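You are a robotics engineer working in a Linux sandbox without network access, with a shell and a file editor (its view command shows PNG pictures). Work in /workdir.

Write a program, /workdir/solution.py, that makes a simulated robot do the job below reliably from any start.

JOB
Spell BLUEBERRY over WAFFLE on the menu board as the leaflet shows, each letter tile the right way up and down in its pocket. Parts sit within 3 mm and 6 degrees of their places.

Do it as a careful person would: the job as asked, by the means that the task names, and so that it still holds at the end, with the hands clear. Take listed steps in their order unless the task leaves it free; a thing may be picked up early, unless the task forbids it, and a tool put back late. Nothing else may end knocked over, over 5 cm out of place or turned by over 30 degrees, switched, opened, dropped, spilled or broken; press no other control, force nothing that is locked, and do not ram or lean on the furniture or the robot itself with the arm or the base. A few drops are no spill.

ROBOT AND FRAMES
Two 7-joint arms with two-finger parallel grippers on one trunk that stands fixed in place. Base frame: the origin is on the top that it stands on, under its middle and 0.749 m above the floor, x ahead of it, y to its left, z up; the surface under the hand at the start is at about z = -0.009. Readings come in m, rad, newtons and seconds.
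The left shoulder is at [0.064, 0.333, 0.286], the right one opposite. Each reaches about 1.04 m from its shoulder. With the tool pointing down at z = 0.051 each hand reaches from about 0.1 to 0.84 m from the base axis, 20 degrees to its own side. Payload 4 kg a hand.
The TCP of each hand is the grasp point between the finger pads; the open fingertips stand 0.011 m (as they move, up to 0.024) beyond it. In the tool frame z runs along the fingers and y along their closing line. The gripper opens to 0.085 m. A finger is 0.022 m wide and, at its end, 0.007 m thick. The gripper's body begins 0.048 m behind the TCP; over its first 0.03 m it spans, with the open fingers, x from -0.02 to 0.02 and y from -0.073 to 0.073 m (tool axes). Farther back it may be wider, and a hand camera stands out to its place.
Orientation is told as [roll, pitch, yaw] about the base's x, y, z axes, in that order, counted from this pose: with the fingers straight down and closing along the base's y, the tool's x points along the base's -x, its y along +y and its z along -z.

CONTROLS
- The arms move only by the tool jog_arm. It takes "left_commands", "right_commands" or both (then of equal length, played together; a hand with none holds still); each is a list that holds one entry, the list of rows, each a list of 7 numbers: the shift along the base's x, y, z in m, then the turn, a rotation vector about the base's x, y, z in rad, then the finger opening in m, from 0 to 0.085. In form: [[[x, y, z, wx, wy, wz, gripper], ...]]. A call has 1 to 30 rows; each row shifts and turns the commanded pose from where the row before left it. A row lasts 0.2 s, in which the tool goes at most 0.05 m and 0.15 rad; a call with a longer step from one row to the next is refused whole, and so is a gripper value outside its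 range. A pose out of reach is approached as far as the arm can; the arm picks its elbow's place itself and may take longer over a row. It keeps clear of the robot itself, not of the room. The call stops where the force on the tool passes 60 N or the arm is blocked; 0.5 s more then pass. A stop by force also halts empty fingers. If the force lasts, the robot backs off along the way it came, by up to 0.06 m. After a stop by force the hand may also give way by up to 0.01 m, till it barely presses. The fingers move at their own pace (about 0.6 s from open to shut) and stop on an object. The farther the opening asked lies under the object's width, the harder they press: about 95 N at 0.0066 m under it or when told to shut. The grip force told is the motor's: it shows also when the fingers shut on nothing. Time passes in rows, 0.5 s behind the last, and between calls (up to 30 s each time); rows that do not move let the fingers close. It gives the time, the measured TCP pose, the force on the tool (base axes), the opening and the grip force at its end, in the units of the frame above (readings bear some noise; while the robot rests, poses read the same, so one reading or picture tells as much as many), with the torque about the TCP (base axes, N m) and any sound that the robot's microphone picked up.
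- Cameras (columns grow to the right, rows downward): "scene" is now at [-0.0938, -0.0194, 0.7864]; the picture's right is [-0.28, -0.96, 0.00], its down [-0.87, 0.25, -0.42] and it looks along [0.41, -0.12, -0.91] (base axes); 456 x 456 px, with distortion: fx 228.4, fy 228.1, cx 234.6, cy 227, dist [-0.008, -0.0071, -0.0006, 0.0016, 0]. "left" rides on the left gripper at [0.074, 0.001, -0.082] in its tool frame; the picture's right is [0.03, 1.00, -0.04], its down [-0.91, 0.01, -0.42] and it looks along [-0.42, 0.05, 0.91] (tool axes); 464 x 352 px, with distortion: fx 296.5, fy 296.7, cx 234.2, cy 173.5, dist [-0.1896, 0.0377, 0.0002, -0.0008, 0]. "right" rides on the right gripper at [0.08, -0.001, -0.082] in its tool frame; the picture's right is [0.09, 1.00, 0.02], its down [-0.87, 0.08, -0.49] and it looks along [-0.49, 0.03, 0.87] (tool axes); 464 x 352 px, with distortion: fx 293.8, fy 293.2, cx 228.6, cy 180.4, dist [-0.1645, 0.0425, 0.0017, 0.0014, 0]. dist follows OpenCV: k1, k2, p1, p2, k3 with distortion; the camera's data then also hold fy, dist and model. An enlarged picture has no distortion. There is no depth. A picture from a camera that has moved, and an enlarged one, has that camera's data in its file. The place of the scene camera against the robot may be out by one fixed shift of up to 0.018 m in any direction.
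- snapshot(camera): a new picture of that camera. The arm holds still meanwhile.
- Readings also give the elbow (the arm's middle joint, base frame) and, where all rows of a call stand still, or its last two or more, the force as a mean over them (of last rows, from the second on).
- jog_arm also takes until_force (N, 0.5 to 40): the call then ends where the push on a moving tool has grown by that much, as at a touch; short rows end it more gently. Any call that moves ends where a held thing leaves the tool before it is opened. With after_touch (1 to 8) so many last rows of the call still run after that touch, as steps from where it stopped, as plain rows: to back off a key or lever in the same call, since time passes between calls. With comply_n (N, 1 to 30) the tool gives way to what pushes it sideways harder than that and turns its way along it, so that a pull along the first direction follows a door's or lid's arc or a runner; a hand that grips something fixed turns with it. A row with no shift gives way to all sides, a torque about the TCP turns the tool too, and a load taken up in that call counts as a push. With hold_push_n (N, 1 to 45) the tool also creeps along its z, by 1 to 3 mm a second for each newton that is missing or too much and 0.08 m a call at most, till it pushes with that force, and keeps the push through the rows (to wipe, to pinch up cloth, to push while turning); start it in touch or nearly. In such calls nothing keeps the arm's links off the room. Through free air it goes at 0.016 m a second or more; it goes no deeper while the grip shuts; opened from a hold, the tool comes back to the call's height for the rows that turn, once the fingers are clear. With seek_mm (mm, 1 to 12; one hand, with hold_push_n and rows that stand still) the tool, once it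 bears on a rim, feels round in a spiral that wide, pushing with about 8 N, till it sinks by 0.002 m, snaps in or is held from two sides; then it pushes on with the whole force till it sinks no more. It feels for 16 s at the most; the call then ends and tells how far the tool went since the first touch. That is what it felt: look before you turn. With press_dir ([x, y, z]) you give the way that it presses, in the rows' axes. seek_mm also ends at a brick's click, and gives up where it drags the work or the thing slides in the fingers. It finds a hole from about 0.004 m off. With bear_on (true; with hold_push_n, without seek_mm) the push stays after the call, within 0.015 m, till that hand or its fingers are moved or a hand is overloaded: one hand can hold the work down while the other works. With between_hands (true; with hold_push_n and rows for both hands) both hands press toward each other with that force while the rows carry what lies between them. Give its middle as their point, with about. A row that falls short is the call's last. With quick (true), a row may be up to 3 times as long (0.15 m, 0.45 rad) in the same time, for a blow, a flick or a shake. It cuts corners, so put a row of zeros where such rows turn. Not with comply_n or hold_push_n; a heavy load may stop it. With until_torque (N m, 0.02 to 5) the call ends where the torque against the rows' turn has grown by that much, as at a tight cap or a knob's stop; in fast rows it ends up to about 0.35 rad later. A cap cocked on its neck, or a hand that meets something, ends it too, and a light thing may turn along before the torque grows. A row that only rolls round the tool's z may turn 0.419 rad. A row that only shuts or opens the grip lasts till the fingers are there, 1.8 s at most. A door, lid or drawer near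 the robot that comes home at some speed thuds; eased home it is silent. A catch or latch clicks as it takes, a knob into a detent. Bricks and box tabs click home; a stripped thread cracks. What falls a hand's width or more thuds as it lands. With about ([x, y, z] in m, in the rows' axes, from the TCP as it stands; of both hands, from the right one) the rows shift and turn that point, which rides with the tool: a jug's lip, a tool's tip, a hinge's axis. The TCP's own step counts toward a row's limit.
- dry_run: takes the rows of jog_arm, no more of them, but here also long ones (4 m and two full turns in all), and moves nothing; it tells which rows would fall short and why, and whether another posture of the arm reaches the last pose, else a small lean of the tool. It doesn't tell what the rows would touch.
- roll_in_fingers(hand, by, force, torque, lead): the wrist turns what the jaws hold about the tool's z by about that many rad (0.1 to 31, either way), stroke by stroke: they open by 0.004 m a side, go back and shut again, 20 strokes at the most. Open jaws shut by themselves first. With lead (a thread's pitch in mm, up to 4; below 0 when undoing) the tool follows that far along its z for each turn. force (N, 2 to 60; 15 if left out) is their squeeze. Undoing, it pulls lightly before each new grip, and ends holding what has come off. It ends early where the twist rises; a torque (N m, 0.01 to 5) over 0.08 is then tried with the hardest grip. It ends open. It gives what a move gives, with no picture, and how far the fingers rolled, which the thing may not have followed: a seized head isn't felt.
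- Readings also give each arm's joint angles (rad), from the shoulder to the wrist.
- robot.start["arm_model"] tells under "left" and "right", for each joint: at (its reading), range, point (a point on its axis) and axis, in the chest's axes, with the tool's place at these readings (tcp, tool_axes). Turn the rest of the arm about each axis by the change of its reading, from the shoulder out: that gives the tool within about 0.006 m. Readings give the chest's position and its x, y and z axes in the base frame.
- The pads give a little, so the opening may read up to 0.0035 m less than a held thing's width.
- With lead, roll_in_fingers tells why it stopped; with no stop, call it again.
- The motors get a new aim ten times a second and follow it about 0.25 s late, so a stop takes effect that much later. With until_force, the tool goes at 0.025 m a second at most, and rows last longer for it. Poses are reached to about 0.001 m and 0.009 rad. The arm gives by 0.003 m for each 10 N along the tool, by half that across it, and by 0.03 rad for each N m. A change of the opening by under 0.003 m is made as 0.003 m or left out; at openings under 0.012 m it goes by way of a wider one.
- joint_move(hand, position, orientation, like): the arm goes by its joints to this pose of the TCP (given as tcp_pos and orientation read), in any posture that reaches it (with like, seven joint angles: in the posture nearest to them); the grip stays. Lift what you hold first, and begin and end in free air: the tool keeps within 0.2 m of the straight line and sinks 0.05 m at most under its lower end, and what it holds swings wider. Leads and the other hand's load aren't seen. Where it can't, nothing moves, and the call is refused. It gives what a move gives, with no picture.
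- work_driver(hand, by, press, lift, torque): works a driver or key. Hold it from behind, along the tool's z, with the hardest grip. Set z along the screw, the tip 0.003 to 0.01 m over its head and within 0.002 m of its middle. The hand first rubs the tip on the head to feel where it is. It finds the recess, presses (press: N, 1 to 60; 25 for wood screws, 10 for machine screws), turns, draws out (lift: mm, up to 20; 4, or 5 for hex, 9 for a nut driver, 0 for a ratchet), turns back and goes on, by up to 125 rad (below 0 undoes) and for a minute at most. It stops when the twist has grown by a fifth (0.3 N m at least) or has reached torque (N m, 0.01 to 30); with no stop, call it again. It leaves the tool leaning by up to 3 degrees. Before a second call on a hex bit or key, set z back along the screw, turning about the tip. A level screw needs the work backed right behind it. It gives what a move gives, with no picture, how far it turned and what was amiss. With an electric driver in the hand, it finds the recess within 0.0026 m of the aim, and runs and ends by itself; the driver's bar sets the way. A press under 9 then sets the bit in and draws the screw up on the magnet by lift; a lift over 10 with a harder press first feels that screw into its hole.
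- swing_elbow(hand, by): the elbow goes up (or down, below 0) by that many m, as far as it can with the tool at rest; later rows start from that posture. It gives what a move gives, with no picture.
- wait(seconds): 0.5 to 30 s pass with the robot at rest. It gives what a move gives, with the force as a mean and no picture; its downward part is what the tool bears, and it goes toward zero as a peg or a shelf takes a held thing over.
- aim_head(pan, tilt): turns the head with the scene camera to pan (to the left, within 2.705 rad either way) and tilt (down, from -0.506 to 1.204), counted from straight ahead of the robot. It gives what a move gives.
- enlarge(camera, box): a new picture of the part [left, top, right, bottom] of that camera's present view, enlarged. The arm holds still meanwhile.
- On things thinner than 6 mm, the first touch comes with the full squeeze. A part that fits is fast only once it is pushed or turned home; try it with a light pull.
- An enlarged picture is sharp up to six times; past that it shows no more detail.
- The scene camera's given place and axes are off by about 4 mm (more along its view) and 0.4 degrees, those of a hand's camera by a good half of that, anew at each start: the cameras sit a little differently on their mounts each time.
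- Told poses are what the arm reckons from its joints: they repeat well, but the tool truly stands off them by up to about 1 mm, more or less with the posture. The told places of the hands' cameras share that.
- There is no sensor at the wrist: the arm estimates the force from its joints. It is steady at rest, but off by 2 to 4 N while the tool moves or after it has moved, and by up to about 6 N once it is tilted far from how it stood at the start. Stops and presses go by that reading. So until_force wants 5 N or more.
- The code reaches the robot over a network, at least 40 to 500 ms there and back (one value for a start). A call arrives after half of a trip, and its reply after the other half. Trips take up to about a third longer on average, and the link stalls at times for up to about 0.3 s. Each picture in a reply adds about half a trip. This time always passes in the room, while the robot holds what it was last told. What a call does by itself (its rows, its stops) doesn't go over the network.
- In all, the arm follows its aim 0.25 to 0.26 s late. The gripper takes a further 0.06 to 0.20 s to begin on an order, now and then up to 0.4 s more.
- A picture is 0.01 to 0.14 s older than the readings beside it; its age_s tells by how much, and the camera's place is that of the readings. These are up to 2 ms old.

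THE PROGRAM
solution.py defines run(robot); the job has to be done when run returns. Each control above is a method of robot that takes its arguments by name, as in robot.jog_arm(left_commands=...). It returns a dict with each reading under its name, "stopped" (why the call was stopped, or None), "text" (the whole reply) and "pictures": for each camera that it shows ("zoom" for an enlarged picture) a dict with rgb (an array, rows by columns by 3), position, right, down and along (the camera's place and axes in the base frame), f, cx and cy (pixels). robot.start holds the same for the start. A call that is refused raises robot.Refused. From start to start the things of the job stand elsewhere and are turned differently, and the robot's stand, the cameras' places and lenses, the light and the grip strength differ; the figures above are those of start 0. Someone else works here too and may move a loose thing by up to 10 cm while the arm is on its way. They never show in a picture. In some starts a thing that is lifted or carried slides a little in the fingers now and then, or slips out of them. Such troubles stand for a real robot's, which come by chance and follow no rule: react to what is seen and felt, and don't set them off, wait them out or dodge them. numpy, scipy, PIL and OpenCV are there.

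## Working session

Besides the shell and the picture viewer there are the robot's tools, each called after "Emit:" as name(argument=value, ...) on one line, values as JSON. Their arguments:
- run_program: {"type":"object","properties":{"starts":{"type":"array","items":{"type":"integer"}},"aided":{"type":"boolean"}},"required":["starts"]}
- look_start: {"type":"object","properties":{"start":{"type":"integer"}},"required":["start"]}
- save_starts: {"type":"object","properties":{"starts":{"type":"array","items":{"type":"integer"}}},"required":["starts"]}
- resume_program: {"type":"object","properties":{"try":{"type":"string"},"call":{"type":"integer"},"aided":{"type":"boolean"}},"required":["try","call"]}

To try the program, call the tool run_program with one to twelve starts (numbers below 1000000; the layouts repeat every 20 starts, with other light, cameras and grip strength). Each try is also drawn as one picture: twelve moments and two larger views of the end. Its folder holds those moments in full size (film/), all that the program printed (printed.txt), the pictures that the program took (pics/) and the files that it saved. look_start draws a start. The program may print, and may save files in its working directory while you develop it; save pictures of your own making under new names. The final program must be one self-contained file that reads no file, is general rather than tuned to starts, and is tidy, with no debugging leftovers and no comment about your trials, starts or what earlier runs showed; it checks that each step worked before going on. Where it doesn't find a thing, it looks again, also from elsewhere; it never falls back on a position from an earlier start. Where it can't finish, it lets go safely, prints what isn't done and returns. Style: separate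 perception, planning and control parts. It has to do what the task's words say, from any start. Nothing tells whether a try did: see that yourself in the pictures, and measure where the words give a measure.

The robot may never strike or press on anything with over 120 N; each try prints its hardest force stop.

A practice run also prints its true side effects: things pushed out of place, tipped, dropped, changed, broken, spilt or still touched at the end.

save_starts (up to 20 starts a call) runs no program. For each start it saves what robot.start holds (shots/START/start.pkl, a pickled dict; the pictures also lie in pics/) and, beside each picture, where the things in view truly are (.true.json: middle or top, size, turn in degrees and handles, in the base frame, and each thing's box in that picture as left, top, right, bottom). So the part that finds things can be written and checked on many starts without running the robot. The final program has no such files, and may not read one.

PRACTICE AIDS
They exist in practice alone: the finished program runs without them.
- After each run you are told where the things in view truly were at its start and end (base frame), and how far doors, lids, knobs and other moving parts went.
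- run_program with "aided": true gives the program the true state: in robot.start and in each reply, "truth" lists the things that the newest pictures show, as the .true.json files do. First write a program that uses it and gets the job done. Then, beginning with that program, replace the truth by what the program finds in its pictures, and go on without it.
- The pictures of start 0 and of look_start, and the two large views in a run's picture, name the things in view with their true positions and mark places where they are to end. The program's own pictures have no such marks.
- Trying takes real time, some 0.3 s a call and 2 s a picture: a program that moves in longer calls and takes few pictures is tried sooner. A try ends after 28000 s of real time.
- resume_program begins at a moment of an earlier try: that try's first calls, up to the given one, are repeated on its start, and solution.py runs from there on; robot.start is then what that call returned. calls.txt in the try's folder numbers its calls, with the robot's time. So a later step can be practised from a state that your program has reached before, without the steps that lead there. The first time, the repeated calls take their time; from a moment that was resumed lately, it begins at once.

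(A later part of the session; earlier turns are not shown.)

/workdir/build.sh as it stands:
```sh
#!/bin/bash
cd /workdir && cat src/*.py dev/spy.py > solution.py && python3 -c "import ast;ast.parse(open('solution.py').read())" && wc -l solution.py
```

```bash
cd /workdir && cat src/34_world.py src/40_routes.py
```

```text
# =============================================================================
# Perception: the map
# =============================================================================

CLOSE = 0.8 * MM  # the pixel size up to which a picture tells how a tile sits


class World:
    """What is known about the table top."""

    def __init__(self):
        self.fixes = {camera: np.eye(4) for camera in ("scene",) + SIDES}
        self.table, self.scale = 0.0, 1.0
        self.doubt = 0.03  # how far off all places may be until the cameras are calibrated
        self.board = self.leaflet = None
        self.board_in_doubt = False
        self.tiles = []
        self.lost_at = None  # where a tile last went missing
        self.early_views, self.sightings = [], []  # what the calibration goes by
        self.places = []  # where things of the job were seen: nothing tall stands among them
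        self.bare = np.zeros(PLAN_GRID.shape[:2], bool)

    # ---- questions

    def pocket(self, number):
        """The pose of a tile that is down in this pocket."""
        return self.board.pose @ frame((POCKETS[number] + TILE[2] * UP) * self.scale)

    def filled(self):
        return [tile.pocket for tile in self.tiles if tile.pocket is not None]

    def loose(self, letters):
        return [tile for tile in self.tiles if tile.letter in letters and tile.pocket is None]

    def on_table(self, pose):
        """Does a tile at this pose lie flat on the table, face up?"""
        return abs(pose[2, 3] - self.level(TILE[2])) < MM and tilt_of(pose) < 0.01

    def missing(self):
        """The letters that are needed and not on the map."""
        return Counter(SPELLING) - Counter(tile.letter for tile in self.tiles)

    def tile_box(self, pose):
        return Box(pose @ frame(TILE_MIDDLE * self.scale), TILE * self.scale / 2)

    def board_box(self):
        return Box(at_height(self.board.pose, self.level(BOARD[2] / 2)), BOARD * self.scale / 2)

    def level(self, height):
        return self.table + height * self.scale

    def over_board(self, pose):
        return (np.abs(apply(inverse(self.board.pose), pose[:3, 3])) < BOARD * self.scale / 2)[:2].all()

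    def behind_leaflet(self, view, place):
        return self.leaflet and self.leaflet.distance(np.linspace(view.eye, place, 200)).min() < 0

    # ---- board and leaflet

    def search_board(self, view):
        """Look for the board in the whole picture; true if it is there."""
        fit = find_board(view, self.level(SLATE_HEIGHT), self.scale, self.filled())
        if fit and not self.board:
            self.scale *= (view.eye[2] - self.level(SLATE_HEIGHT)) / (view.eye[2] - fit.pose[2, 3])
            self.board = Thing(fit.pose)
        if fit:
            self.move_board(self.lowered(view, fit.pose, SLATE_HEIGHT))
        return bool(fit)

    def board_fit(self, view, search):
        view = view.without(self.tile_box(tile.pose) for tile in self.loose(GLYPHS))
        fit = fit_board(view, self.board.pose, self.scale, self.filled(), search)
        note("board fit", fit.met.sum(), fit.met.mean())
        return fit if fit.met.mean() > 0.7 and tilt_of(fit.pose) < 0.05 else None

    def track_board(self, view):
        """Bring the board's pose up to date, and give the fit if the picture shows enough of it."""
        fit = self.board_fit(view, BOARD_FAR if self.doubt else BOARD_NEAR)
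        if not fit or fit.met.sum() < 150 or (self.doubt and fit.met.mean() < 0.85):
            return None
        met = fit.points[fit.met]
        self.sightings.append(sighting(view, self.board, fit.pose, met[::25], self.scale))
        if view.camera in SIDES:
            middle = frame(met.mean(axis=0) * [1, 1, 0] * self.scale)
            self.move_board(self.lowered(view, fit.pose @ middle, SLATE_HEIGHT) @ inverse(middle))
        return fit

    def sighted_pocket(self, view, number):
        """A pocket as a picture from over it shows it; None if the board is not there."""
        fit = self.track_board(view)
        if not fit and not shows_frame(view, self.board.pose, self.scale):
            return None
        fit = fit or self.board_fit(view, BOARD_SHIFTED) or self.board
        place = apply(fit.pose, (POCKETS[number] + TILE[2] * UP) * self.scale)
        return frame(place, self.board.pose[:3, :3])

    def move_board(self, pose):
        note("board", (pose[:3, 3] - self.board.pose[:3, 3]) / MM, np.degrees(yaw_of(pose)))
        self.board.pose = pose
        self.places.extend(self.board_box().corners())
        for tile in self.tiles:
            self.move_tile(tile, tile.pose if tile.pocket is None else self.pocket(tile.pocket))

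    def search_leaflet(self, view):
        points = find_leaflet(view, self.board.pose, self.table, self.scale)
        if points is not None:
            self.leaflet = Convex(ConvexHull(points).equations)
        return points is not None

    def shun_behind_board(self):
        """With no leaflet found, keep out of all the room where it could stand."""
        foot = at_height(self.board.pose, self.table) @ frame((0, BOARD[1] / 2 * self.scale, 0))
        self.leaflet = Convex(ConvexHull(apply(foot, LEAFLET * (0.52, 0.6, 0.45))).equations)

    # ---- tiles

    def lowered(self, view, pose, height):
        """The flat pose at this height over the table that lies on the same line of sight."""
        return flat(*view.on_level(view.project(pose[:3, 3]), self.level(height))[0], yaw_of(pose))

    def settled(self, view, reading):
        """A reading's pose, set onto the table or the slate if it lies there; None if no tile."""
        place = reading.pose[:3, 3]
        pixel = view.pixel_size(place)
        leeway = self.doubt + 20 * pixel * np.linalg.norm(place - view.eye)
        if self.behind_leaflet(view, place):
            return None
        for on_board in (False, True):
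            pose = self.lowered(view, reading.pose, TILE[2] + on_board * SLATE_HEIGHT)
            least, most = -leeway - 12 * MM, leeway + (1.5 if on_board else 7) * MM
            if self.over_board(pose) == on_board and least < place[2] - pose[2, 3] < most:
                lying = fit_tile(view, reading.letter, pose, self.scale, LYING)
                if lying.match > reading.match - 0.02:
                    return lying.pose
        foot = self.tile_box(reading.pose).corners()[:, 2].min() - self.table
        if (pixel < 1.5 * CLOSE and reading.match > 0.9 and self.shows_face(view, reading.pose)
                and -leeway - 3 * MM < foot < 0.04):
            return shifted(reading.pose, (view.eye - place) * max(-foot, 0) / (view.eye - place)[2])
        return None

    def see_tiles(self, view):
        """Enter the tiles that the picture shows, and drop those that it should show and doesn't."""
        seen = []
        for reading in read_tiles(view, self.level(TILE[2] + SLATE_HEIGHT / 2), self.scale):
            pose = self.settled(view, reading)
            if pose is not None:
                known = {tile.letter for tile in self.tiles if near(tile.pose, pose, 0.015)}
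                if self.shows_face(view, pose) or known <= {reading.letter}:
                    seen.append(self.enter(view, reading.letter, pose))
        gone = [tile for tile in self.tiles if tile not in seen and (
            self.in_plain_view(view, tile.pose)
            and fit_tile(view, tile.letter, tile.pose, self.scale, LYING).match < 0.8
            or any(near(tile.pose, other.pose, 0.015) for other in seen))]
        note("tiles", "".join(tile.letter for tile in seen), "gone", "".join(tile.letter for tile in gone))
        for tile in gone:
            self.forget(tile)
        return seen

    def forget(self, tile):
        self.tiles.remove(tile)
        self.lost_at = tile.pose[:3, 3]

    def enter(self, view, letter, pose):
        poor = view.camera == "scene" or not self.shows_face(view, pose)
        pixel = view.pixel_size(pose[:3, 3]) + poor * CLOSE
        tile = next((tile for tile in self.tiles if tile.letter == letter
                     and near(tile.pose, pose, max(0.018, self.doubt), 0.3)), None)
        if tile is None:
            tile = Thing(pose, letter)
            self.tiles.append(tile)
            self.places.append(pose[:3, 3])
            note("new tile", letter, pose[:3, 3], np.degrees(yaw_of(pose)), np.degrees(tilt_of(pose)))
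        if pixel < max(tile.pixel, CLOSE) or not near(tile.pose, pose, 3 * MM + 3 * pixel, 0.15):
            tile.pixel = pixel
            self.move_tile(tile, pose)
        if self.on_table(pose):
            points = np.array([[-4, -4, 0], [4, 4, 0]]) * MM
            self.sightings.append(sighting(view, tile, pose, points, self.scale))
        return tile

    def move_tile(self, tile, pose):
        tile.pose = pose
        tile.pocket = next((number for number, letter in enumerate(SPELLING)
                            if letter == tile.letter and near(pose, self.pocket(number), 2.2 * MM, 0.06)), None)

    def shows_face(self, view, pose):
        return view.shows(apply(pose, FACE_GRID * self.scale), 4).mean() > 0.95

    def in_plain_view(self, view, pose):
        place = pose[:3, 3]
        return (view.camera in SIDES and view.pixel_size(place) < 1.5 * CLOSE
                and unit(view.eye - place) @ pose[:3, 2] > 0.65 and self.shows_face(view, pose)
                and not self.behind_leaflet(view, place))

    def held_tile(self, view, letter, expected):
        """The pose of the tile between the fingers, or None."""
        starts = [shifted(expected, -slid * MM * UP) for slid in (0, 3, 6, 9)]
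        starts += [reading.pose for reading in read_tiles(view, expected[2, 3], self.scale)
                   if reading.letter == letter]
        fits = [fit_tile(view, letter, start, self.scale, FREE) for start in starts]
        fits = [fit for fit in fits if fit.match > 0.72 and near(fit.pose, expected, 0.016, 0.8)]
        if not fits:
            return None
        best = max(fits, key=lambda fit: fit.match)
        note("held match", best.match, np.concatenate(step_between(expected, best.pose)) * 1e3)
        if near(best.pose, expected, 1, 0.06):
            best = fit_tile(view, letter, frame(best.pose[:3, 3], expected[:3, :3]), self.scale, LEVEL)
        return best.pose

    # ---- table and cameras

    def see_table(self, view):
        """Note where the picture shows nothing but the even, coloured table top."""
        points = PLAN_GRID + self.table * UP
        plan = cv2.GaussianBlur(sample(view.rgb, view.project(points)), (0, 0), 0.7) + 5
        contrast = np.abs(plan - cv2.GaussianBlur(plan, (0, 0), 4)).max(axis=2) / plan.max(axis=2)
        bare = (contrast < 0.1) & (plan.min(axis=2) < 0.6 * plan.max(axis=2))
        self.bare = np.where(view.shows(points, 12), bare, self.bare)

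    def see(self, view):
        """Bring the map up to date with a picture, and give the tiles that it shows."""
        if self.doubt:
            self.early_views.append(view)
        if view.camera == "scene":
            self.see_table(view)
        self.track_board(view)
        return self.see_tiles(view)

    def calibrate(self):
        """Make all pictures so far agree, and draw the map anew from them."""
        for doubt in (5 * MM, 0):
            self.fixes, self.table, self.scale, poses = calibrate(self.sightings, self.table, self.scale)
            views, self.doubt = self.early_views, doubt
            self.tiles, self.places, self.early_views, self.sightings = [], [], [], []
            self.move_board(at_height(poses.get(self.board, self.board.pose), self.level(SLATE_HEIGHT)))
            for view in views:
                view.pose = view.told @ self.fixes[view.camera]
                self.see(view)


# =============================================================================
# Planning: room and routes
# =============================================================================

HIGH = 0.37  # a TCP height at which the hand clears everything on the table

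Route = namedtuple("Route", "tools posture")  # the poses of its rows, and the posture at its end


def to_polar(chain, tool):
    """A tool pose as heading and radius of the wrist, height, lean (two numbers) and roll."""
    wrist = apply(tool, -UP * chain.hand_length) - chain.foot
    heading = np.arctan2(wrist[1], wrist[0])
    axes = turn(-UP * heading) @ tool[:3, :3] @ TOOL_DOWN
    lean = unit(np.cross(UP, axes[:, 2])) * tilt_of(axes)
    roll = wrap(yaw_of(turn(-lean) @ axes) - np.pi)
    return np.array([heading, np.hypot(*wrist[:2]), tool[2, 3], lean[0], lean[1], roll])


def from_polar(chain, polar):
    heading, radius, height, lean_x, lean_y, roll = polar
    axes = turn(UP * heading) @ turn((lean_x, lean_y, 0)) @ turn(UP * (roll + np.pi)) @ TOOL_DOWN
    wrist = chain.foot + radius * bearing(heading)
    return at_height(frame(wrist + axes[:, 2] * chain.hand_length, axes), height)


def row_count(a, b):
    shift, rotvec = step_between(a, b)
    return max(np.linalg.norm(shift) / 0.035, np.linalg.norm(rotvec) / 0.12)


def straight(a, b, step=np.inf):
    """The poses of the rows that lead straight from a to b."""
    shift, rotvec = step_between(a, b)
    count = int(max(row_count(a, b), np.linalg.norm(shift) / step)) + 1
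    return [frame(a[:3, 3] + shift * share, turn(rotvec * share) @ a[:3, :3])
            for share in np.arange(1, count + 1) / count]


def curved(chain, stops):
    """The poses of the rows that lead round the arm's foot through these polar stops."""
    poses = []
    for a, b in zip(stops, stops[1:]):
        probes = [from_polar(chain, polar) for polar in np.linspace(a, b, 5)]
        count = int(4 * max(map(row_count, probes, probes[1:])) + 0.999)
        poses += [from_polar(chain, polar) for polar in np.linspace(a, b, count + 1)[1:]]
    return poses


def detours(start, goal):
    """Polar stops from start to goal: the direct way first, then higher and wider ones."""
    for height, radius in itertools.product((0, 0.14, 0.22, HIGH), (None, 0.42, 0.33, 0.54)):
        vias = np.array([start, goal])
        vias[:, 2] = np.maximum(vias[:, 2], height)
        if radius:
            vias[:, 1], vias[:, 3:5] = radius, 0
        yield [start, *vias, goal]


def strain(chain, tools):
    """How awkward tool poses are for the arm with its elbow up; infinite if out of reach."""
    def dot(a, b):
        return np.sum(a * b, axis=-1)

    x, y, z, place = np.moveaxis(np.asarray(tools)[..., :3, :], -1, 0)
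    line = place - z * chain.hand_length - chain.points[1]
    span = np.linalg.norm(line, axis=-1)
    upper, lower = np.linalg.norm(np.diff(chain.points[[1, 3, 5]], axis=0), axis=1)
    drop = np.arccos(np.clip((lower ** 2 + span ** 2 - upper ** 2) / (2 * lower * span), -1, 1))
    sideways = unit(np.cross(UP, line))
    forearm = unit(line * np.cos(drop)[..., None] + np.cross(sideways, line) * np.sin(drop)[..., None])
    hinge = unit(np.cross(forearm, z))
    bend = np.arccos(np.clip(dot(forearm, z), -1, 1))
    twist = np.abs(np.arctan2(dot(hinge, x), -dot(hinge, y)))
    excess = np.array([(0.32 - span) / 0.04, (span - 0.66) / 0.04, (0.4 - bend) / 0.2,
                       (twist - 2.6) / 0.25, (0.2 - dot(hinge, sideways)) / 0.5])
    in_reach = (0.265 < span) & (span < 0.715) & (bend < 1.95)
    return np.where(in_reach, np.sum(np.maximum(excess, 0) ** 2, axis=0), np.inf)


class Unseen(namedtuple("Unseen", "area table")):
    """Where tall things may stand: outside the area of the job, the farther the higher."""

    def distance(self, points):
        height = points[..., 2] - self.table
        outside = (points[..., :2] @ self.area[:, :2].T + self.area[:, 2]).max(axis=-1)
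        return np.maximum(0.08 + 0.7 * height - outside, height - 0.29)


class Room:
    """The free room of one arm, as the map shows it, with one tile left out."""

    def __init__(self, world, chains, side, without=None):
        self.chain = chains[side]
        self.world = world
        area = ConvexHull(np.array(world.places)[:, :2]).equations if world.places else [[0, 0, 9]]
        self.tall = [(solid, 4 * MM if chain is self.chain else 20 * MM)
                     for chain in chains.values() for solid in chain.stand]
        self.tall += [(solid, 4 * MM) for solid in HEAD_POST]
        self.tall.append((Unseen(np.array(area), world.table), 0))
        if world.leaflet:
            self.tall.append((world.leaflet, 10 * MM + world.doubt))
        self.tiles = [world.tile_box(tile.pose) for tile in world.tiles if tile is not without]
        self.low = self.tiles + [Convex(np.array([[0, 0, 1, -world.table]]))]
        if world.board:
            self.low.append(world.board_box())

    def holds(self, balls, margin):
        solids = self.tall + [(solid, margin + self.world.doubt) for solid in self.low]
        return all((solid.distance(balls[:, :3]) - balls[:, 3]).min() > gap for solid, gap in solids)

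    def holds_tile(self, pose):
        face = apply(pose, grid(*TILE[:2] / 2, 4 * MM) * self.world.scale)
        return all(box.distance(face).min() > 2 * MM for box in self.tiles)

    def holds_hand(self, tools, opening, margin, load=None):
        """Is the hand clear at all these poses? `load` is the pose of a tile in the tool frame."""
        balls = np.r_[hand_balls(opening), WRIST_BALLS]
        if load is not None:
            balls = np.r_[balls, np.c_[self.world.tile_box(load).corners(), np.zeros(8)]]
        return self.holds(np.concatenate([placed(tool, balls) for tool in tools]), margin)

    def follow(self, posture, tools):
        """The posture in which the arm ends these poses; None if it can't keep to them."""
        others = [solid for solid, _ in self.tall
                  if not any(solid is own for own in self.chain.stand)]
        slack = min(0.08, self.chain.slack(posture.angles) - 0.02)
        for tool in tools:
            before, posture = posture, self.chain.reach(posture, tool)
            links = self.chain.link_balls(posture)[21:]
            if (not near(posture.tool, tool, 1 * MM, 0.01) or self.chain.slack(posture.angles) < slack
                    or np.abs(posture.angles - before.angles).max() > 0.4
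                    or any((solid.distance(links[:, :3]) < links[:, 3]).any() for solid in others)):
                return None
        return posture

    def routes(self, posture, start, goal, opening, load=None, then=()):
        """Clear ways from start to goal after which the arm can also go through the poses `then`."""
        if strain(self.chain, goal) == np.inf or not self.holds_hand([goal], opening, 5 * MM, load):
            return
        first, last = to_polar(self.chain, start), to_polar(self.chain, goal)
        rolled = -posture.angles[6] * np.sign(posture.jacobian[3:, 6] @ posture.tool[:3, 2])
        first[5] = rolled + wrap(first[5] - rolled)
        rolls = [last[5]] + [last[5] - 2 * np.pi * np.sign(last[5])] * int(abs(last[5]) > 1.8)
        for ways in zip(*(detours(first, np.r_[last[:5], roll]) for roll in rolls)):
            for stops in ways:
                tools = curved(self.chain, stops) or [goal]
                if self.holds_hand(tools, opening, 5 * MM, load):
                    end = self.follow(posture, tools)
                    if end and self.follow(end, then):
                        yield Route(tools, end)
```

```bash
cd /workdir && cat src/41_moves.py src/50_arms.py src/51_pilot.py
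```

```text
# =============================================================================
# Planning: grips, moves and viewpoints
# =============================================================================

# A grip's quarter is its turn about the face; even ones close along the letter's height, as
# the pockets need. Its lean is about the closing line, and lifts the camera if positive.
Grip = namedtuple("Grip", "side quarter lean cost width tool")  # `tool` is in the tile's frame
Move = namedtuple("Move", "cost tile grip source target pocket")  # no pocket: onto the table

# Leans in degrees; depths of the fingers' lowest corner and offsets along the side in mm.
PLAIN_GRIPS = ((0, 12, 24, 35, -12), (10,), (0,))
ALL_GRIPS = ((0, 12, 24, 35, 45, -12, -24, -35, -45), (10, 7), (0, -7, 7))
FACINGS = np.arange(8) * np.pi / 4


def grips(kinds, scale):
    for quarter, lean, depth, offset in itertools.product(range(4), *kinds):
        cost = max(lean / 38, -lean / 14) + (10 - depth) / 2 + abs(offset) / 7
        width = TILE[1 - quarter % 2] * scale
        axes = turn((0, np.radians(lean), 0)) @ TOOL_DOWN
        corner = PAD[0] / 2 * np.sin(np.radians(lean))
        tip = np.array([offset * MM - corner, 0, abs(corner) - depth * MM * scale])
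        tool = flat(0, 0, 0, quarter * np.pi / 2) @ frame(tip - axes[:, 2] * fingertip(width), axes)
        for side in SIDES:
            yield Grip(side, quarter, lean, cost, width, tool)


class Planner:
    """Chooses what to do next from the map and the arms' postures."""

    def __init__(self, world, chains):
        self.world, self.chains = world, chains
        self.setbacks = Counter()

    def room(self, side, without=None):
        return Room(self.world, self.chains, side, without)

    # ---- grips

    def hover(self, pose, grip):
        """The tool's pose when it has lifted the tile at `pose` over all other tiles."""
        bottom = self.world.tile_box(pose).corners()[:, 2].min()
        carried = self.world.level(SLATE_HEIGHT + TILE[2]) + 12 * MM
        return shifted(pose @ grip.tool, UP * max(carried - bottom, 0.03))

    def descent(self, pose, grip):
        return straight(self.hover(pose, grip), pose @ grip.tool, 0.02)

    def opening(self, room, pose, grip):
        """The widest opening with which the hand gets down to a tile at `pose`, or None."""
        way, widest = self.descent(pose, grip), None
        for opening in grip.width + 2 * np.array([2, 3.5, 5]) * MM:
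            if not room.holds_hand(way, opening, 1.5 * MM):
                break
            widest = opening
        return widest

    def reach_costs(self, poses, choice):
        """For each pose of a tile and each grip: how awkward it is for the arm."""
        poses = np.array([poses, [shifted(pose, 0.04 * UP) for pose in poses]])
        return np.transpose([grip.cost + strain(self.chains[grip.side], poses @ grip.tool).max(axis=0)
                             for grip in choice])

    def grip_costs(self, tile, pose, choice):
        """For each grip: how awkward it is on the tile at this pose, among all other things."""
        rooms = {side: self.room(side, tile) for side in SIDES}
        costs = self.reach_costs([pose], choice)[0]
        for k in np.nonzero(costs < np.inf)[0]:
            grip = choice[k]
            opening = self.opening(rooms[grip.side], pose, grip)
            costs[k] += 2 - (opening - grip.width) / (5 * MM) if opening else np.inf
            costs[k] += sum(self.setbacks[grip[:length]] for length in (1, 2, 3))
        return costs

    def avoid(self, grip):
        """Make grips like one that went wrong less attractive."""
        for length in (1, 2, 3):
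            self.setbacks[grip[:length]] = 2 * self.setbacks[grip[:length]] + 0.15 * length

    # ---- moves

    def free_spots(self, tile, toward):
        """Poses on bare table, between a tile and where it is to go."""
        world = self.world
        room = cv2.distanceTransform(world.bare.astype(np.uint8), cv2.DIST_L2, 5) * PLAN_STEP
        spots = PLAN_GRID[::5, ::5][room[::5, ::5] > 0.04] + world.level(TILE[2]) * UP
        others = [world.tile_box(other.pose) for other in world.tiles if other is not tile]
        for solid in others + [world.board_box()]:
            spots = spots[solid.distance(spots) > 0.045]
        kept = []
        for spot in sorted(spots, key=lambda s: np.linalg.norm(2 * s - tile.pose[:3, 3] - toward)):
            if len(kept) < 16 and all(np.linalg.norm(spot - other) > 0.09 for other in kept):
                kept.append(spot)
        return [flat(*spot, yaw) for spot in kept for yaw in FACINGS]

    def first_blocked(self, tile, legs, postures):
        """Which leg, as (tile pose, grip) for taking and leaving by turns, can't be gone? Or None."""
        postures = dict(postures)
        for k, (pose, grip) in enumerate(legs):
            room, posture = self.room(grip.side, tile), postures[grip.side]
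            opening, load = self.opening(room, pose, grip), inverse(grip.tool) if k % 2 else None
            routes = room.routes(posture, posture.tool, self.hover(pose, grip), opening, load,
                                 then=self.descent(pose, grip))
            route = opening and next(routes, None)
            if not route:
                return k
            postures[grip.side] = route.posture
        return None

    def best_move(self, tile, number, choice, postures, limit):
        """The cheapest move under a cost limit that works, or None.

        It takes the tile into the pocket, or to a free spot from which it goes on to the pocket
        with another grip or arm.
        """
        pocket = self.world.pocket(number)
        poses = [tile.pose, pocket] + self.free_spots(tile, pocket[:3, 3])
        places = np.array(poses)[:, :3, 3]
        costs = self.reach_costs(poses, choice)
        costs[:2] = [self.grip_costs(tile, pose, choice) for pose in poses[:2]]
        costs[1, [grip.quarter % 2 == 1 or grip.lean < 0 for grip in choice]] = np.inf
        extra = 1.5 + np.linalg.norm(places[:, None] - places[:2], axis=2).sum(axis=1)
        extra[:2] = np.inf
        for _ in range(40):
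            there, onward = costs[0] + costs, costs + costs[1]
            totals = there.min(axis=1) + onward.min(axis=1) + extra
            if tile.letter == SPELLING[number]:
                totals[1] = there[1].min()
            stop = totals.argmin()
            if totals[stop] >= limit:
                break
            first, second = there[stop].argmin(), onward[stop].argmin()
            legs = [(0, first), (stop, first), (stop, second), (1, second)][:2 if stop == 1 else 4]
            blocked = self.first_blocked(tile, [(poses[i], choice[k]) for i, k in legs], postures)
            if blocked is None:
                return Move(totals[stop], tile, choice[first], tile.pose, poses[stop],
                            number if stop == 1 else None)
            stop, failed = legs[blocked]
            costs[stop, [grip[:3] == choice[failed][:3] for grip in choice]] = np.inf
            costs[:, failed] += 0.1
        return None

    def next_move(self, number, postures):
        """The move that this pocket needs next, or None.

        Tiles that have fallen come first, then those with its letter, then what hems those in.
        """
        world = self.world
        fallen = [tile for tile in world.loose(SPELLING) if not world.on_table(tile.pose)]
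        wanted = world.loose(SPELLING[number])
        neighbours = [tile for tile in world.loose(SPELLING) if tile not in wanted
                      and any(near(tile.pose, other.pose, 0.07) for other in wanted)]
        for tiles in (fallen, wanted, neighbours):
            best = None
            for kinds in (PLAIN_GRIPS, ALL_GRIPS):
                choice = list(grips(kinds, world.scale))
                for tile in tiles:
                    limit = best.cost if best else np.inf
                    best = self.best_move(tile, number, choice, postures, limit) or best
                if best and (best.cost < 6 or kinds is ALL_GRIPS):
                    return best
        return None

    def resting_places(self, move, near_to):
        """Poses at which a tile that is held can be set down instead."""
        room = self.room(move.grip.side)
        poses = [move.source] if self.world.on_table(move.source) else []
        for pose in poses + self.free_spots(move.tile, near_to):
            if (strain(room.chain, pose @ move.grip.tool) < np.inf and room.holds_tile(pose)
                    and self.opening(room, pose, move.grip)):
                yield pose

    # ---- viewpoints

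    def parking(self, side):
        chain = self.chains[side]
        return from_polar(chain, (np.sign(chain.foot[1]) * np.pi / 2, 0.45, HIGH, 0, 0, 0))

    @staticmethod
    def viewpoint(aim, facing, lean, distance):
        """The tool pose whose camera looks at `aim`, with the camera's side turned to `facing`."""
        axes = turn(UP * (facing + np.pi)) @ turn((0, lean, 0)) @ TOOL_DOWN
        return frame(aim - axes @ (CAMERA_PLACE + distance * CAMERA_AXIS), axes)

    def viewpoints(self, aim, distance, active, facings=FACINGS, leans=(0.45, 0.2)):
        """(side, tool pose) for looking down on a place, the easiest first."""
        views = [(strain(self.chains[side], tool) + 0.5 * (side != active) + abs(lean - leans[0]), side, tool)
                 for side in SIDES for facing in facings for lean in leans
                 for tool in [self.viewpoint(aim, facing, lean, distance)]]
        return [view[1:] for view in sorted(views, key=lambda view: view[0]) if view[0] < np.inf]

    def calibration_views(self, side):
        """For each of several turns and leans of the hand: its viewpoints on tiles, best first."""
        chain = self.chains[side]
        aims = np.array([thing.pose[:3, 3] for thing in self.world.tiles + [self.world.board]])
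        company = np.exp(-(np.linalg.norm(aims - aims[:, None], axis=2) / 0.14) ** 2).sum(axis=1)
        for roll, lean, distance in ([(roll, 0, 0.32) for roll in (-2.3, -0.8, 0.8, 2.3)]
                                     + [(roll, 0.4, 0.23) for roll in (2.3, 0.8, -0.8, -2.3)]):
            tools = [self.viewpoint(aim, np.arctan2(*(aim - chain.foot)[1::-1]) + roll, lean, distance)
                     for aim in aims]
            costs = [strain(chain, tool) + ((np.linalg.norm(aim - chain.foot) - 0.42) / 0.15) ** 2
                     for aim, tool in zip(aims, tools)]
            yield [(side, tools[k]) for k in np.argsort(costs - company)]


def densest(cells):
    """The place of the plan round which most of these cells lie."""
    density = cv2.GaussianBlur(cells.astype(np.float32), (0, 0), 0.08 / PLAN_STEP) * cells
    return PLAN_GRID.reshape(-1, 3)[np.argmax(density > 0.93 * density.max())]


# =============================================================================
# Control: arms and cameras
# =============================================================================

class Setback(Exception):
    """A step did not work. The job looks again and goes on from what it sees."""


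class Link:
    """The robot and its latest readings."""

    def __init__(self, robot):
        self.robot = robot
        self.readings = dict(robot.start)

    def call(self, name, **arguments):
        try:
            reply = getattr(self.robot, name)(**arguments)
        except self.robot.Refused as refusal:
            raise Setback(f"{name} was refused: {refusal}") from refusal
        self.readings.update(reply)
        return reply


class Arm:
    """One arm with its gripper."""

    def __init__(self, link, side):
        self.link, self.side = link, side
        chest = frame(link.readings["chest position"], np.transpose(link.readings["chest axes"]))
        self.chain = Chain(link.readings["arm_model"][side], chest)
        self.opening = FULL_OPENING
        self.aim = self.tool  # rows count from the commanded pose, which is only estimated
        self.calls_since_stop = 0

    def reading(self, name):
        return self.link.readings[f"{self.side}_{name}"]

    @property
    def tool(self):
        axes = Rotation.from_euler("xyz", self.reading("orientation")).as_matrix()
        return frame(self.reading("tcp_pos"), axes @ TOOL_DOWN)

    @property
    def posture(self):
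        return self.chain.posture(np.array(self.reading("joint angles")))

    def balls(self, with_wrist):
        hand = hand_balls(self.reading("grip_width"))
        hand = np.r_[hand, WRIST_BALLS] if with_wrist else hand
        return np.r_[placed(self.tool, hand), self.chain.link_balls(self.posture)]

    def holds_something(self):
        return self.reading("grip_width") > self.opening + 3 * MM and self.reading("finger_force") > 5

    def start_afresh(self):
        self.aim, self.calls_since_stop = self.tool, 0

    def commands(self, tools):
        rows = [np.r_[np.concatenate(step_between(a, b)), self.opening].tolist()
                for a, b in zip([self.aim] + tools, tools)]
        return {f"{self.side}_commands": [rows]}

    def can_follow(self, tools):
        """Ask the robot, which knows its own body best."""
        thinned = tools[::-1][::len(tools) // 30 + 1][::-1]
        return "fall short" not in self.link.call("dry_run", **self.commands(thinned))["text"]

    def jog(self, tools, **options):
        """Go through the poses, one a row; false if the arm was stopped or fell short."""
        for first in range(0, len(tools), 30):
            part = tools[first:first + 30]
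            stopped = self.link.call("jog_arm", **self.commands(part), **options)["stopped"]
            note("off", np.concatenate(step_between(part[-1], self.tool)) * 1e3)
            if stopped or not near(part[-1], self.tool, 0.008, 0.05):
                self.start_afresh()
                return False
            self.aim = part[-1]
        if not options:
            self.calls_since_stop += 1
            shift, rotvec = np.array(step_between(self.aim, self.tool)) / min(self.calls_since_stop, 3)
            self.aim = frame(self.aim[:3, 3] + shift, turn(rotvec) @ self.aim[:3, :3])
        return True

    def follow(self, tools):
        if not self.jog(tools + tools[-1:]):
            raise Setback(f"the {self.side} arm did not get through its move")

    def go(self, tool):
        self.follow(straight(self.aim, tool, 0.015))

    def go_by_joints(self, tool):
        orientation = Rotation.from_matrix(tool[:3, :3] @ TOOL_DOWN).as_euler("xyz")
        self.link.call("joint_move", hand=self.side, position=tool[:3, 3].tolist(),
                       orientation=orientation.tolist())
        self.start_afresh()

    def feel(self, tool, force):
        """Go slowly to a pose; false if the hand met something on the way."""
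        return self.jog(straight(self.aim, tool, 2.5 * MM), until_force=force)

    def set_fingers(self, opening):
        self.opening = opening
        self.link.call("jog_arm", **self.commands([self.aim] * 3))

    def raise_elbow(self):
        """Bring the elbow back up once it has wandered far to one side."""
        shoulder, elbow, wrist = self.posture.joints[[1, 3, 5]]
        if abs((elbow - shoulder) @ unit(np.cross(UP, wrist - shoulder))) > 0.12:
            self.link.call("swing_elbow", hand=self.side, by=0.3)
            self.start_afresh()


class Cameras:
    """Takes pictures and turns them into views."""

    def __init__(self, link, arms, world):
        self.link, self.arms, self.world = link, arms, world

    def view(self, camera, picture):
        balls = np.concatenate([arm.balls(side != camera) for side, arm in self.arms.items()])
        return View(camera, picture, self.world.fixes[camera], np.r_[balls, HEAD_MAST_BALLS])

    def snapshot(self, camera):
        return self.view(camera, self.link.call("snapshot", camera=camera)["pictures"][camera])

    def zoom(self, scene, place, radius):
        """The part of the scene camera's view round a place, enlarged."""
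        half = min(radius / scene.pixel_size(place), scene.size.min() / 2 - 1)
        middle = np.clip(scene.project(place), half, scene.size - 1 - half)
        box = np.r_[middle - half, middle + half].astype(int).tolist()
        return self.view("scene", self.link.call("enlarge", camera="scene", box=box)["pictures"]["zoom"])


class Pilot:
    """Takes the hands about. One arm works while the other is parked."""

    def __init__(self, arms, planner):
        self.arms, self.planner = arms, planner
        self.active = None  # the side of the arm that is not parked

    def postures(self):
        return {side: arm.posture for side, arm in self.arms.items()}

    def travel(self, side, goal, load=None, then=()):
        """Take a hand to a pose by a clear route; false if there is none."""
        arm = self.arms[side]
        routes = self.planner.room(side).routes(arm.posture, arm.aim, goal, arm.opening, load, then)
        for tools, _ in itertools.islice(routes, 4):
            if self.active != side:
                self.park()
                self.active = side
            if arm.can_follow(tools + list(then)):
                arm.follow(tools)
                return True
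        return False

    @staticmethod
    def rise(arm):
        """Go up from wherever the hand is, drawing in as far as the arm's reach asks for."""
        start = to_polar(arm.chain, arm.aim)
        top = np.r_[start[0], np.clip(start[1], 0.3, 0.55), max(start[2], HIGH), start[3:]]
        arm.jog(curved(arm.chain, [start, top]))

    def park(self):
        if self.active:
            arm, parking = self.arms[self.active], self.planner.parking(self.active)
            if not self.travel(arm.side, parking):
                self.rise(arm)
                arm.raise_elbow()
                if not self.travel(arm.side, parking):
                    arm.go_by_joints(parking)
            arm.raise_elbow()
            self.active = None

    def park_both(self):
        for arm in self.arms.values():
            self.rise(arm)
        for side in SIDES:
            self.active = side
            self.park()
```

```bash
cd /workdir && cat src/52_scout.py src/53_handler.py dev/spy.py dev/rep.sh dev/io_.py dev/show.py dev/sub.py
```

```text
# =============================================================================
# Control: looking
# =============================================================================

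class Scout:
    """Takes the pictures that the map needs."""

    def __init__(self, world, planner, pilot, cameras):
        self.world, self.planner, self.pilot, self.cameras = world, planner, pilot, cameras

    def views(self, viewpoints, count):
        """Pictures from the first viewpoints that a hand can get to, one by one as asked for."""
        for side, tool in viewpoints:
            self.pilot.arms[side].opening = FULL_OPENING
            if self.pilot.travel(side, tool):
                yield self.cameras.snapshot(side)
                count -= 1
                if not count:
                    return

    def overviews(self, place, distance, count=1):
        return self.views(self.planner.viewpoints(place, distance, self.pilot.active), count)

    def circle(self, place):
        """Slanted pictures of a place from all round."""
        for facing in FACINGS:
            viewpoints = self.planner.viewpoints(place, 0.22, self.pilot.active, [facing], [-0.3, -0.1])
            yield from self.views(viewpoints, 1)

    def sweep(self, area, by_hand):
        """Pictures that cover these cells of the plan, by hand or from the head."""
        points = PLAN_GRID + self.world.table * UP
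        if not by_hand:
            self.pilot.park()
            scene = self.cameras.snapshot("scene")
            area = area & scene.shows(points, 8)
        while area.sum() * PLAN_STEP ** 2 > 0.01:
            place = densest(area) + self.world.table * UP
            area = area & (np.linalg.norm(points - place, axis=-1) > 0.1)
            for view in self.overviews(place, 0.52) if by_hand else [self.cameras.zoom(scene, place, 0.27)]:
                area = area & ~view.shows(points, 20)
                yield view

    def look(self, side):
        return self.world.see(self.cameras.snapshot(side))

    def look_while_missing(self, views):
        while self.world.missing() and (view := next(views, None)):
            self.world.see(view)

    def locate_board(self):
        self.pilot.park()
        scene = self.cameras.snapshot("scene")
        level = self.world.level(SLATE_HEIGHT)
        likely = [pose[:3, 3] for pose, _ in board_guesses(scene, level)[:1]]
        likely.append(scene.on_level(scene.centre, level)[0])
        everywhere = np.ones(PLAN_GRID.shape[:2], bool)
        views = itertools.chain((self.cameras.zoom(scene, place, 0.3) for place in likely),
                                self.sweep(everywhere, by_hand=False), self.sweep(everywhere, by_hand=True))
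        if not any(map(self.world.search_board, views)):
            raise Setback("the menu board was not found")

    def locate_leaflet(self):
        self.pilot.park()
        place = apply(self.world.board.pose, (0, BOARD[1] / 2, 0))
        views = itertools.chain([self.cameras.zoom(self.cameras.snapshot("scene"), place, 0.36)],
                                self.overviews(place, 0.55, 4))
        if not any(map(self.world.search_leaflet, views)) and not self.world.leaflet:
            self.world.shun_behind_board()

    def locate_tiles(self, half_width, half_depth):
        """Look over the table round the board: from the head, then by hand while letters are missing."""
        offsets = np.abs(apply(inverse(self.world.board.pose), PLAN_GRID))
        area = (offsets[..., 0] < half_width) & (offsets[..., 1] < half_depth)
        for view in self.sweep(area, by_hand=False):
            self.world.see(view)
        self.look_while_missing(self.sweep(area, by_hand=True))

    def locate_lost(self):
        """Look round the place where a tile went missing."""
        place = np.r_[self.world.lost_at[:2], self.world.level(TILE[2])]
        self.look_while_missing(itertools.chain(self.overviews(place, 0.3, 2), self.circle(place)))
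        self.world.lost_at = None

    def calibrate(self):
        for side in SIDES:
            for viewpoints in self.planner.calibration_views(side):
                for view in self.views(viewpoints, 1):
                    self.world.see(view)
        self.world.calibrate()

    def survey(self):
        self.locate_board()
        self.locate_leaflet()
        self.locate_tiles(0.58, 0.36)
        self.calibrate()
        self.locate_leaflet()

    def read_board(self):
        """Look closely at both halves of the board; false if it isn't where the map has it."""
        tracked = []
        for x in np.array([-0.25, 0.25]) * BOARD[0]:
            for view in self.overviews(apply(self.world.board.pose, (x, -0.02, 0)), 0.26):
                tracked.append(self.world.track_board(view))
                self.world.see_tiles(view)
        return all(tracked)

    def check_board(self):
        if not self.read_board():
            self.locate_board()
            self.read_board()
        self.world.board_in_doubt = False


# =============================================================================
# Control: moving a tile
# =============================================================================

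class Transfer:
    """One move of one tile, checked step by step."""

    def __init__(self, move, scout):
        self.move, self.scout = move, scout
        self.world, self.planner, self.pilot = scout.world, scout.planner, scout.pilot
        self.arm, self.tile, self.grip = self.pilot.arms[move.grip.side], move.tile, move.grip
        self.load = None  # the tile's pose in the tool frame while it is held

    def carry_out(self):
        note("MOVE", self.move.pocket, self.tile.letter, *self.grip[:4], self.move.cost, self.move.source[:3, 3], self.move.target[:3, 3])
        try:
            if self.approach():
                self.pick()
                self.place(self.move.target, self.move.pocket)
        except Setback:
            if self.load is None or self.arm.holds_something():  # a slip is not the grip's fault
                self.planner.avoid(self.grip)
            self.let_go()
            raise
        finally:
            self.scout.look(self.arm.side)
        self.arm.raise_elbow()

    def hover_over(self, pose):
        hover, descent = self.planner.hover(pose, self.grip), self.planner.descent(pose, self.grip)
        if not self.pilot.travel(self.arm.side, hover, self.load, descent):
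            raise Setback(f"the hand finds no way for the {self.tile.letter}")

    def opening_at(self, pose):
        opening = self.planner.opening(self.planner.room(self.arm.side, self.tile), pose, self.grip)
        if not opening:
            raise Setback(f"the fingers have no room beside the {self.tile.letter}")
        return opening

    def lies_as_planned(self):
        return self.tile in self.world.loose(GLYPHS) and near(self.tile.pose, self.move.source, 0.006, 0.1)

    def approach(self):
        """Go over the tile; false if a close look shows that it lies otherwise."""
        seen = []
        if self.grip.lean < -15:  # from over the tile the camera would see its face too flat
            for view in self.scout.overviews(self.tile.pose[:3, 3], 0.2):
                seen += self.world.see(view)
        if self.lies_as_planned():
            self.arm.opening = self.opening_at(self.tile.pose)
            self.hover_over(self.tile.pose)
            seen += self.scout.look(self.arm.side)
        if self.lies_as_planned() and self.tile not in seen:
            self.world.forget(self.tile)
        return self.lies_as_planned()

    def pick(self):
        arm, pose, letter = self.arm, self.tile.pose, self.tile.letter
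        tool = pose @ self.grip.tool
        arm.opening = opening = self.opening_at(pose)
        arm.go(shifted(tool, 20 * MM * UP))
        if not arm.feel(tool, 8) and not near(arm.tool, tool, 2.5 * MM, 0.05):
            raise Setback(f"the fingers met something beside the {letter}")
        arm.set_fingers(self.grip.width - 10 * MM)
        if not arm.holds_something() or abs(arm.reading("grip_width") - self.grip.width) > 4 * MM:
            arm.set_fingers(opening)
            raise Setback(f"the fingers did not close on the {letter}")
        self.world.forget(self.tile)
        self.load = inverse(self.grip.tool)
        arm.go(self.planner.hover(pose, self.grip))

    def look_past_load(self, target, pocket):
        """See how the tile sits in the fingers and what lies under it; gives the target anew."""
        world, arm, letter = self.world, self.arm, self.tile.letter
        view = self.scout.cameras.snapshot(arm.side)
        pose = world.held_tile(view, letter, arm.tool @ self.load)
        if not arm.holds_something() or (pose is None and pocket is not None):
            raise Setback(f"the {letter} does not show between the fingers")
        if pose is not None:
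            self.load = inverse(arm.tool) @ pose
        view = view.without([world.tile_box(arm.tool @ self.load)])
        if pocket is not None and (target := world.sighted_pocket(view, pocket)) is None:
            world.board_in_doubt = True
            raise Setback("the board does not show where it was")
        world.see_tiles(view)
        if not self.planner.room(arm.side).holds_tile(target):
            raise Setback(f"the place of the {letter} is not free")
        return target

    def place(self, target, pocket=None):
        """Carry the tile to a pose on the table or to a pocket, set it down by touch and let go.

        Where it stays up on a rim's chamfer, the next try goes the way that the chamfer pushed.
        """
        arm, nudge = self.arm, np.zeros(3)
        self.hover_over(target)
        for allowed in np.array([9] if pocket is None else [1.8, 1.8, 2.3, 3]) * MM:
            target = self.look_past_load(target, pocket)
            opening = self.opening_at(target if pocket is None else self.world.pocket(pocket))
            tool = shifted(target @ inverse(self.load), nudge)
            arm.go(shifted(tool, 20 * MM * UP))
            free = np.array(arm.reading("ft_force"))
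            arm.feel(shifted(tool, -2 * MM * UP), 12)
            note("seat", np.concatenate(step_between(tool, arm.tool)) * 1e3, arm.reading("ft_force") - free)
            if arm.tool[2, 3] - tool[2, 3] < allowed or not arm.holds_something():
                self.release(opening)
                return
            nudge += 0.7 * MM * unit((arm.reading("ft_force") - free) * [1, 1, 0])
            note("sought", nudge * 1e3)
            self.draw_back()
        self.world.board_in_doubt = pocket is not None
        raise Setback(f"the {self.tile.letter} does not go down")

    def release(self, opening):
        self.world.lost_at = (self.arm.tool @ self.load)[:3, 3]
        self.load = None
        self.arm.set_fingers(opening)
        self.draw_back()

    def let_go(self):
        """After a setback: set a tile that is still held down on the table, and draw back."""
        arm = self.arm
        self.draw_back()
        if self.load is not None:
            for pose in itertools.islice(self.planner.resting_places(self.move, arm.tool[:3, 3]), 12):
                if self.load is None or not arm.holds_something():
                    break
                with suppress(Setback):
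                    self.place(pose)
                self.draw_back()
        if self.load is not None:
            if arm.holds_something():
                arm.feel(at_height(arm.aim, self.world.table), 8)
            self.release(self.grip.width + 6 * MM)

    def draw_back(self):
        height = self.planner.hover(self.move.target, self.grip)[2, 3]
        for _ in range(2):
            if self.arm.aim[2, 3] < height - 5 * MM:
                self.arm.jog(straight(self.arm.aim, at_height(self.arm.aim, height), 0.015))


# =============================================================================
# Control: the job
# =============================================================================

STEPS_PER_POCKET = 12


class Job:
    """Finds the things, then fills the pockets in the leaflet's order."""

    def __init__(self, robot):
        link = Link(robot)
        arms = {side: Arm(link, side) for side in SIDES}
        self.world = World()
        self.planner = Planner(self.world, {side: arm.chain for side, arm in arms.items()})
        self.pilot = Pilot(arms, self.planner)
        self.scout = Scout(self.world, self.planner, self.pilot, Cameras(link, arms, self.world))

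    def open_pockets(self):
        return [number for number in range(len(SPELLING)) if number not in self.world.filled()]

    def step(self, number):
        """Do the next thing that this pocket needs."""
        world, letter = self.world, SPELLING[number]
        if world.board_in_doubt or any(world.over_board(tile.pose) for tile in world.loose(letter)):
            self.scout.check_board()
        if world.lost_at is not None:
            self.scout.locate_lost()
        if number not in world.filled() and not world.loose(letter):
            self.scout.locate_tiles(0.7, 0.48)
        if number not in world.filled():
            move = self.planner.next_move(number, self.pilot.postures())
            if not move:
                self.pilot.park()
                raise Setback(f"no {letter} can be had")
            Transfer(move, self.scout).carry_out()
        if number in world.filled():
            self.planner.setbacks.clear()

    def spell(self):
        self.pilot.park_both()
        self.scout.survey()
        steps = Counter()
        while due := [number for number in self.open_pockets() if steps[number] < STEPS_PER_POCKET]:
            steps[due[0]] += 1
            try:
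                self.step(due[0])
                if not self.open_pockets():
                    self.scout.check_board()
            except Setback as setback:
                print(f"Setback: {setback}.")

    def report(self):
        for number in self.open_pockets():
            word = WORDS[number >= len(WORDS[0])]
            print(f"Not done: the {SPELLING[number]} of {word}, pocket {number + 1}.")
        if not self.open_pockets():
            print(f"Done: the board reads {' over '.join(WORDS)}.")


def run(robot):
    job = Job(robot)
    for stage in (job.spell, job.pilot.park):
        try:
            stage()
        except Setback as setback:
            print(f"Stopped: {setback}.")
    job.report()


# ---- development wrapper (not part of the final program)
import pickle as _pk, time as _tm, sys as _sys, traceback as _tb
class _Spy:
    def __init__(s,robot):
        s._r=robot; s.start=robot.start; s.Refused=robot.Refused; s._log=open('log.txt','w'); s._f=open('calls.pkl','wb'); s._n=0
        s._dump('start',{},robot.start)
    def _dump(s,name,k,r):
        r=dict(r); r['pictures']={c:{**p,'rgb':cv2.imencode('.png',p['rgb'])[1]} for c,p in r.get('pictures',{}).items()}
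        _pk.dump((s._n,name,k,r),s._f); s._f.flush()
    def write(s,t): s._log.write(t); s._log.flush()
    def flush(s): pass
    def __getattr__(s,name):
        def call(**k):
            s._n+=1
            try: r=getattr(s._r,name)(**k)
            except Exception as e:
                s.write('  #%d %s REFUSED %s\n'%(s._n,name,e)); raise
            s._dump(name,k,r)
            ex=[l[:170] for l in r['text'].split('\n') if not l.startswith(('time:','left_','right_','chest','head','truth','taken','every row')) and 'joints allow' not in l and 'times; it has' not in l]
            hs=[h for h in('left','right') if h+'_commands' in k or k.get('hand')==h]
            o=' '.join('%s n%d %s %s q%s F%s w%s/%s'%(h[0],len(k.get(h+'_commands',[[]])[0]),r[h+'_tcp_pos'],r[h+'_orientation'],np.round(r[h+'_joint angles'],1).tolist(),r[h+'_ft_force'],r[h+'_grip_width'],r[h+'_finger_force']) for h in hs if h+'_tcp_pos' in r).replace(', ',',')
            s.write('  #%d %s t%s %s %s %s\n'%(s._n,name,r.get('time',''),{a:b for a,b in k.items() if 'commands' not in a} or '',o,ex or ''))
            return r
        return call
_run=run
def note(*a):
    _SPY.write('. '+' '.join(str(np.round(x,4).tolist()) if isinstance(x,(np.ndarray,float)) else str(x) for x in a)+'\n')
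_print=print
def print(*a):
    note('PRINT',*a); _print(*a)
def run(robot):
    global _SPY
    _SPY=_Spy(robot); t=_tm.process_time()
    try: _run(_SPY)
    except Exception:
        _SPY.write(_tb.format_exc()); raise
    note('cpu',_tm.process_time()-t)
_view=Cameras.view
def _spy_view(self,camera,picture):
    w=self.world
    with open('world.pkl','ab') as f: _pk.dump((_SPY._n,dict(fixes=w.fixes,table=w.table,scale=w.scale,doubt=w.doubt,board=w.board and w.board.pose,leaflet=w.leaflet and w.leaflet.planes,tiles=[(t.letter,t.pose,t.pocket,t.pixel) for t in w.tiles],places=np.array(w.places,np.float32),bare=np.packbits(w.bare))),f)
    return _view(self,camera,picture)
Cameras.view=_spy_view
def note(*a):
    _SPY.write('. '+' '.join(str([float('%.3g'%v) if abs(v)<.99 and x.size!=6 else round(float(v),1) for v in x.ravel()]) if isinstance(x,np.ndarray) else '%.3g'%x if isinstance(x,float) else str(x) for x in a).replace(', ',' ')+'\n')
#!/bin/bash
# short report of runs matching a prefix
for d in /workdir/runs/$1*; do f=$d/log.txt; echo "== $(basename $d) $(grep -h '^. cpu' $f) moves $(grep -c MOVE $f) short $(grep -c 'fall short' $f) cal $(grep calibrated $f | awk '{printf "%s/%s ",$3,$4}') minheld $(grep 'held match' $f | awk '{print $4}' | sort -n | head -1)"
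awk '/^  #/{c=$1} /sought/{print "  ",c,p,$0} {if($2=="seat")p=$3" "$4" "$5} /left the tool|REFUSED|Traceback/{print "  ",c,"SLIP/REF",substr($0,length($0)-100)} /PRINT/{if($3!="Done:")print "  ",c,$0} /MOVE/{m=1} /gone [A-Z]/{if(m)print "  ",c,$0}' $f | cut -c1-170; done
import pickle,cv2,numpy as np,glob,types
np.set_printoptions(suppress=True,linewidth=200,precision=4)
def calls(d):
    f=open(d+'/calls.pkl','rb'); out=[]
    while True:
        try: c=pickle.load(f)
        except (EOFError,pickle.UnpicklingError): return out
        for p in c[3]['pictures'].values(): p['rgb']=cv2.imdecode(p['rgb'],1)
        out.append(c)
def lib():
    m=types.ModuleType('sol')
    for f in sorted(glob.glob('/workdir/src/*.py')): exec(compile(open(f).read(),f,'exec'),m.__dict__)
    m.note=lambda *a:None
    return m
def views(S,d):
    """(call number, View) for all pictures of a run, with the robot masked"""
    C=calls(d); st=C[0][3]; ch={h:S.Chain(st['arm_model'][h],S.frame(st['chest position'],np.array(st['chest axes']).T)) for h in S.SIDES}; last=st; out=[]
    for n,name,k,r in C:
        if 'left_tcp_pos' in r: last=r
        for c,p in r['pictures'].items():
            c=k.get('camera',c); B=[]
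            for h in S.SIDES:
                T=S.frame(last[h+'_tcp_pos'],S.Rotation.from_euler('xyz',last[h+'_orientation']).as_matrix()@S.TOOL_DOWN)
                B+=[S.placed(T,S.hand_balls(last[h+'_grip_width'])),ch[h].link_balls(ch[h].posture(np.array(last[h+'_joint angles'])))]
                if h!=c: B.append(S.placed(T,S.WRIST_BALLS))
            v=S.View(c,p,np.eye(4),np.concatenate(B)); v.n=n; v.r=last; out.append(v)
    return C,out
def worlds(S,d):
    f=open(d+'/world.pkl','rb'); out={}
    while True:
        try: n,x=pickle.load(f)
        except EOFError: return out
        w=S.World(); w.fixes,w.table,w.scale,w.doubt=x['fixes'],x['table'],x['scale'],x['doubt']; w.places=list(x['places'])
        w.bare=np.unpackbits(x['bare'])[:w.bare.size].reshape(w.bare.shape)>0
        if x['board'] is not None: w.board=S.Thing(x['board'])
        if x['leaflet'] is not None: w.leaflet=S.Convex(x['leaflet'])
        for l,p,k,px in x['tiles']: t=S.Thing(p,l); t.pocket=k; t.pixel=px; w.tiles.append(t)
        out[n]=w
def load(S,name):
    d=glob.glob('/workdir/runs/'+name)[0]; C,V=views(S,d); W=worlds(S,d); V={v.n:v for v in V if v.n in W}
    for n,v in V.items(): v.pose=v.told@W[n].fixes[v.camera]
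    return C,V,W
def planner(S,C,W,n):
    st=C[0][3]; ch={h:S.Chain(st['arm_model'][h],S.frame(st['chest position'],np.array(st['chest axes']).T)) for h in S.SIDES}
    r=[c[3] for c in C if c[0]<=n and 'left_tcp_pos' in c[3]][-1]; w=W[min(k for k in W if k>=n)]
    return S.Planner(w,ch),{h:ch[h].posture(np.array(r[h+'_joint angles'])) for h in S.SIDES}
import sys,os; sys.path.insert(0,'/workdir/dev')
from io_ import *
from sheet import sheet
if os.path.exists('/workdir/my/a.png'): os.remove('/workdir/my/a.png')
ims=[];L=[]
for a in sys.argv[3:]:
    if not a.isdigit(): C={c[0]:c for c in calls(glob.glob('/workdir/runs/'+a+'*')[0] if not os.path.isdir('/workdir/runs/'+a) else '/workdir/runs/'+a)}; continue
    ims.append(list(C[int(a)][3]['pictures'].values())[0]['rgb']); L.append(a)
sheet(ims,'/workdir/my/a.png',int(sys.argv[1]),float(sys.argv[2]),L)
def sub(f,a,b):
    f='/workdir/src/'+f; s=open(f).read(); assert a in s,(f,a); open(f,'w').write(s.replace(a,b))
def cut(f,a,b,new):
    f='/workdir/src/'+f; s=open(f).read(); i=s.index(a); j=s.index(b,i) if b else len(s); open(f,'w').write(s[:i]+new+s[j:])
```

```bash
cd /workdir && ./build.sh && cp -r src /tmp/src_013 && df -h /workdir | tail -1 && du -sh runs
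```

```text
1962 solution.py
/dev/vda        252G  2.5G   79G   4% /
1018M	runs
```

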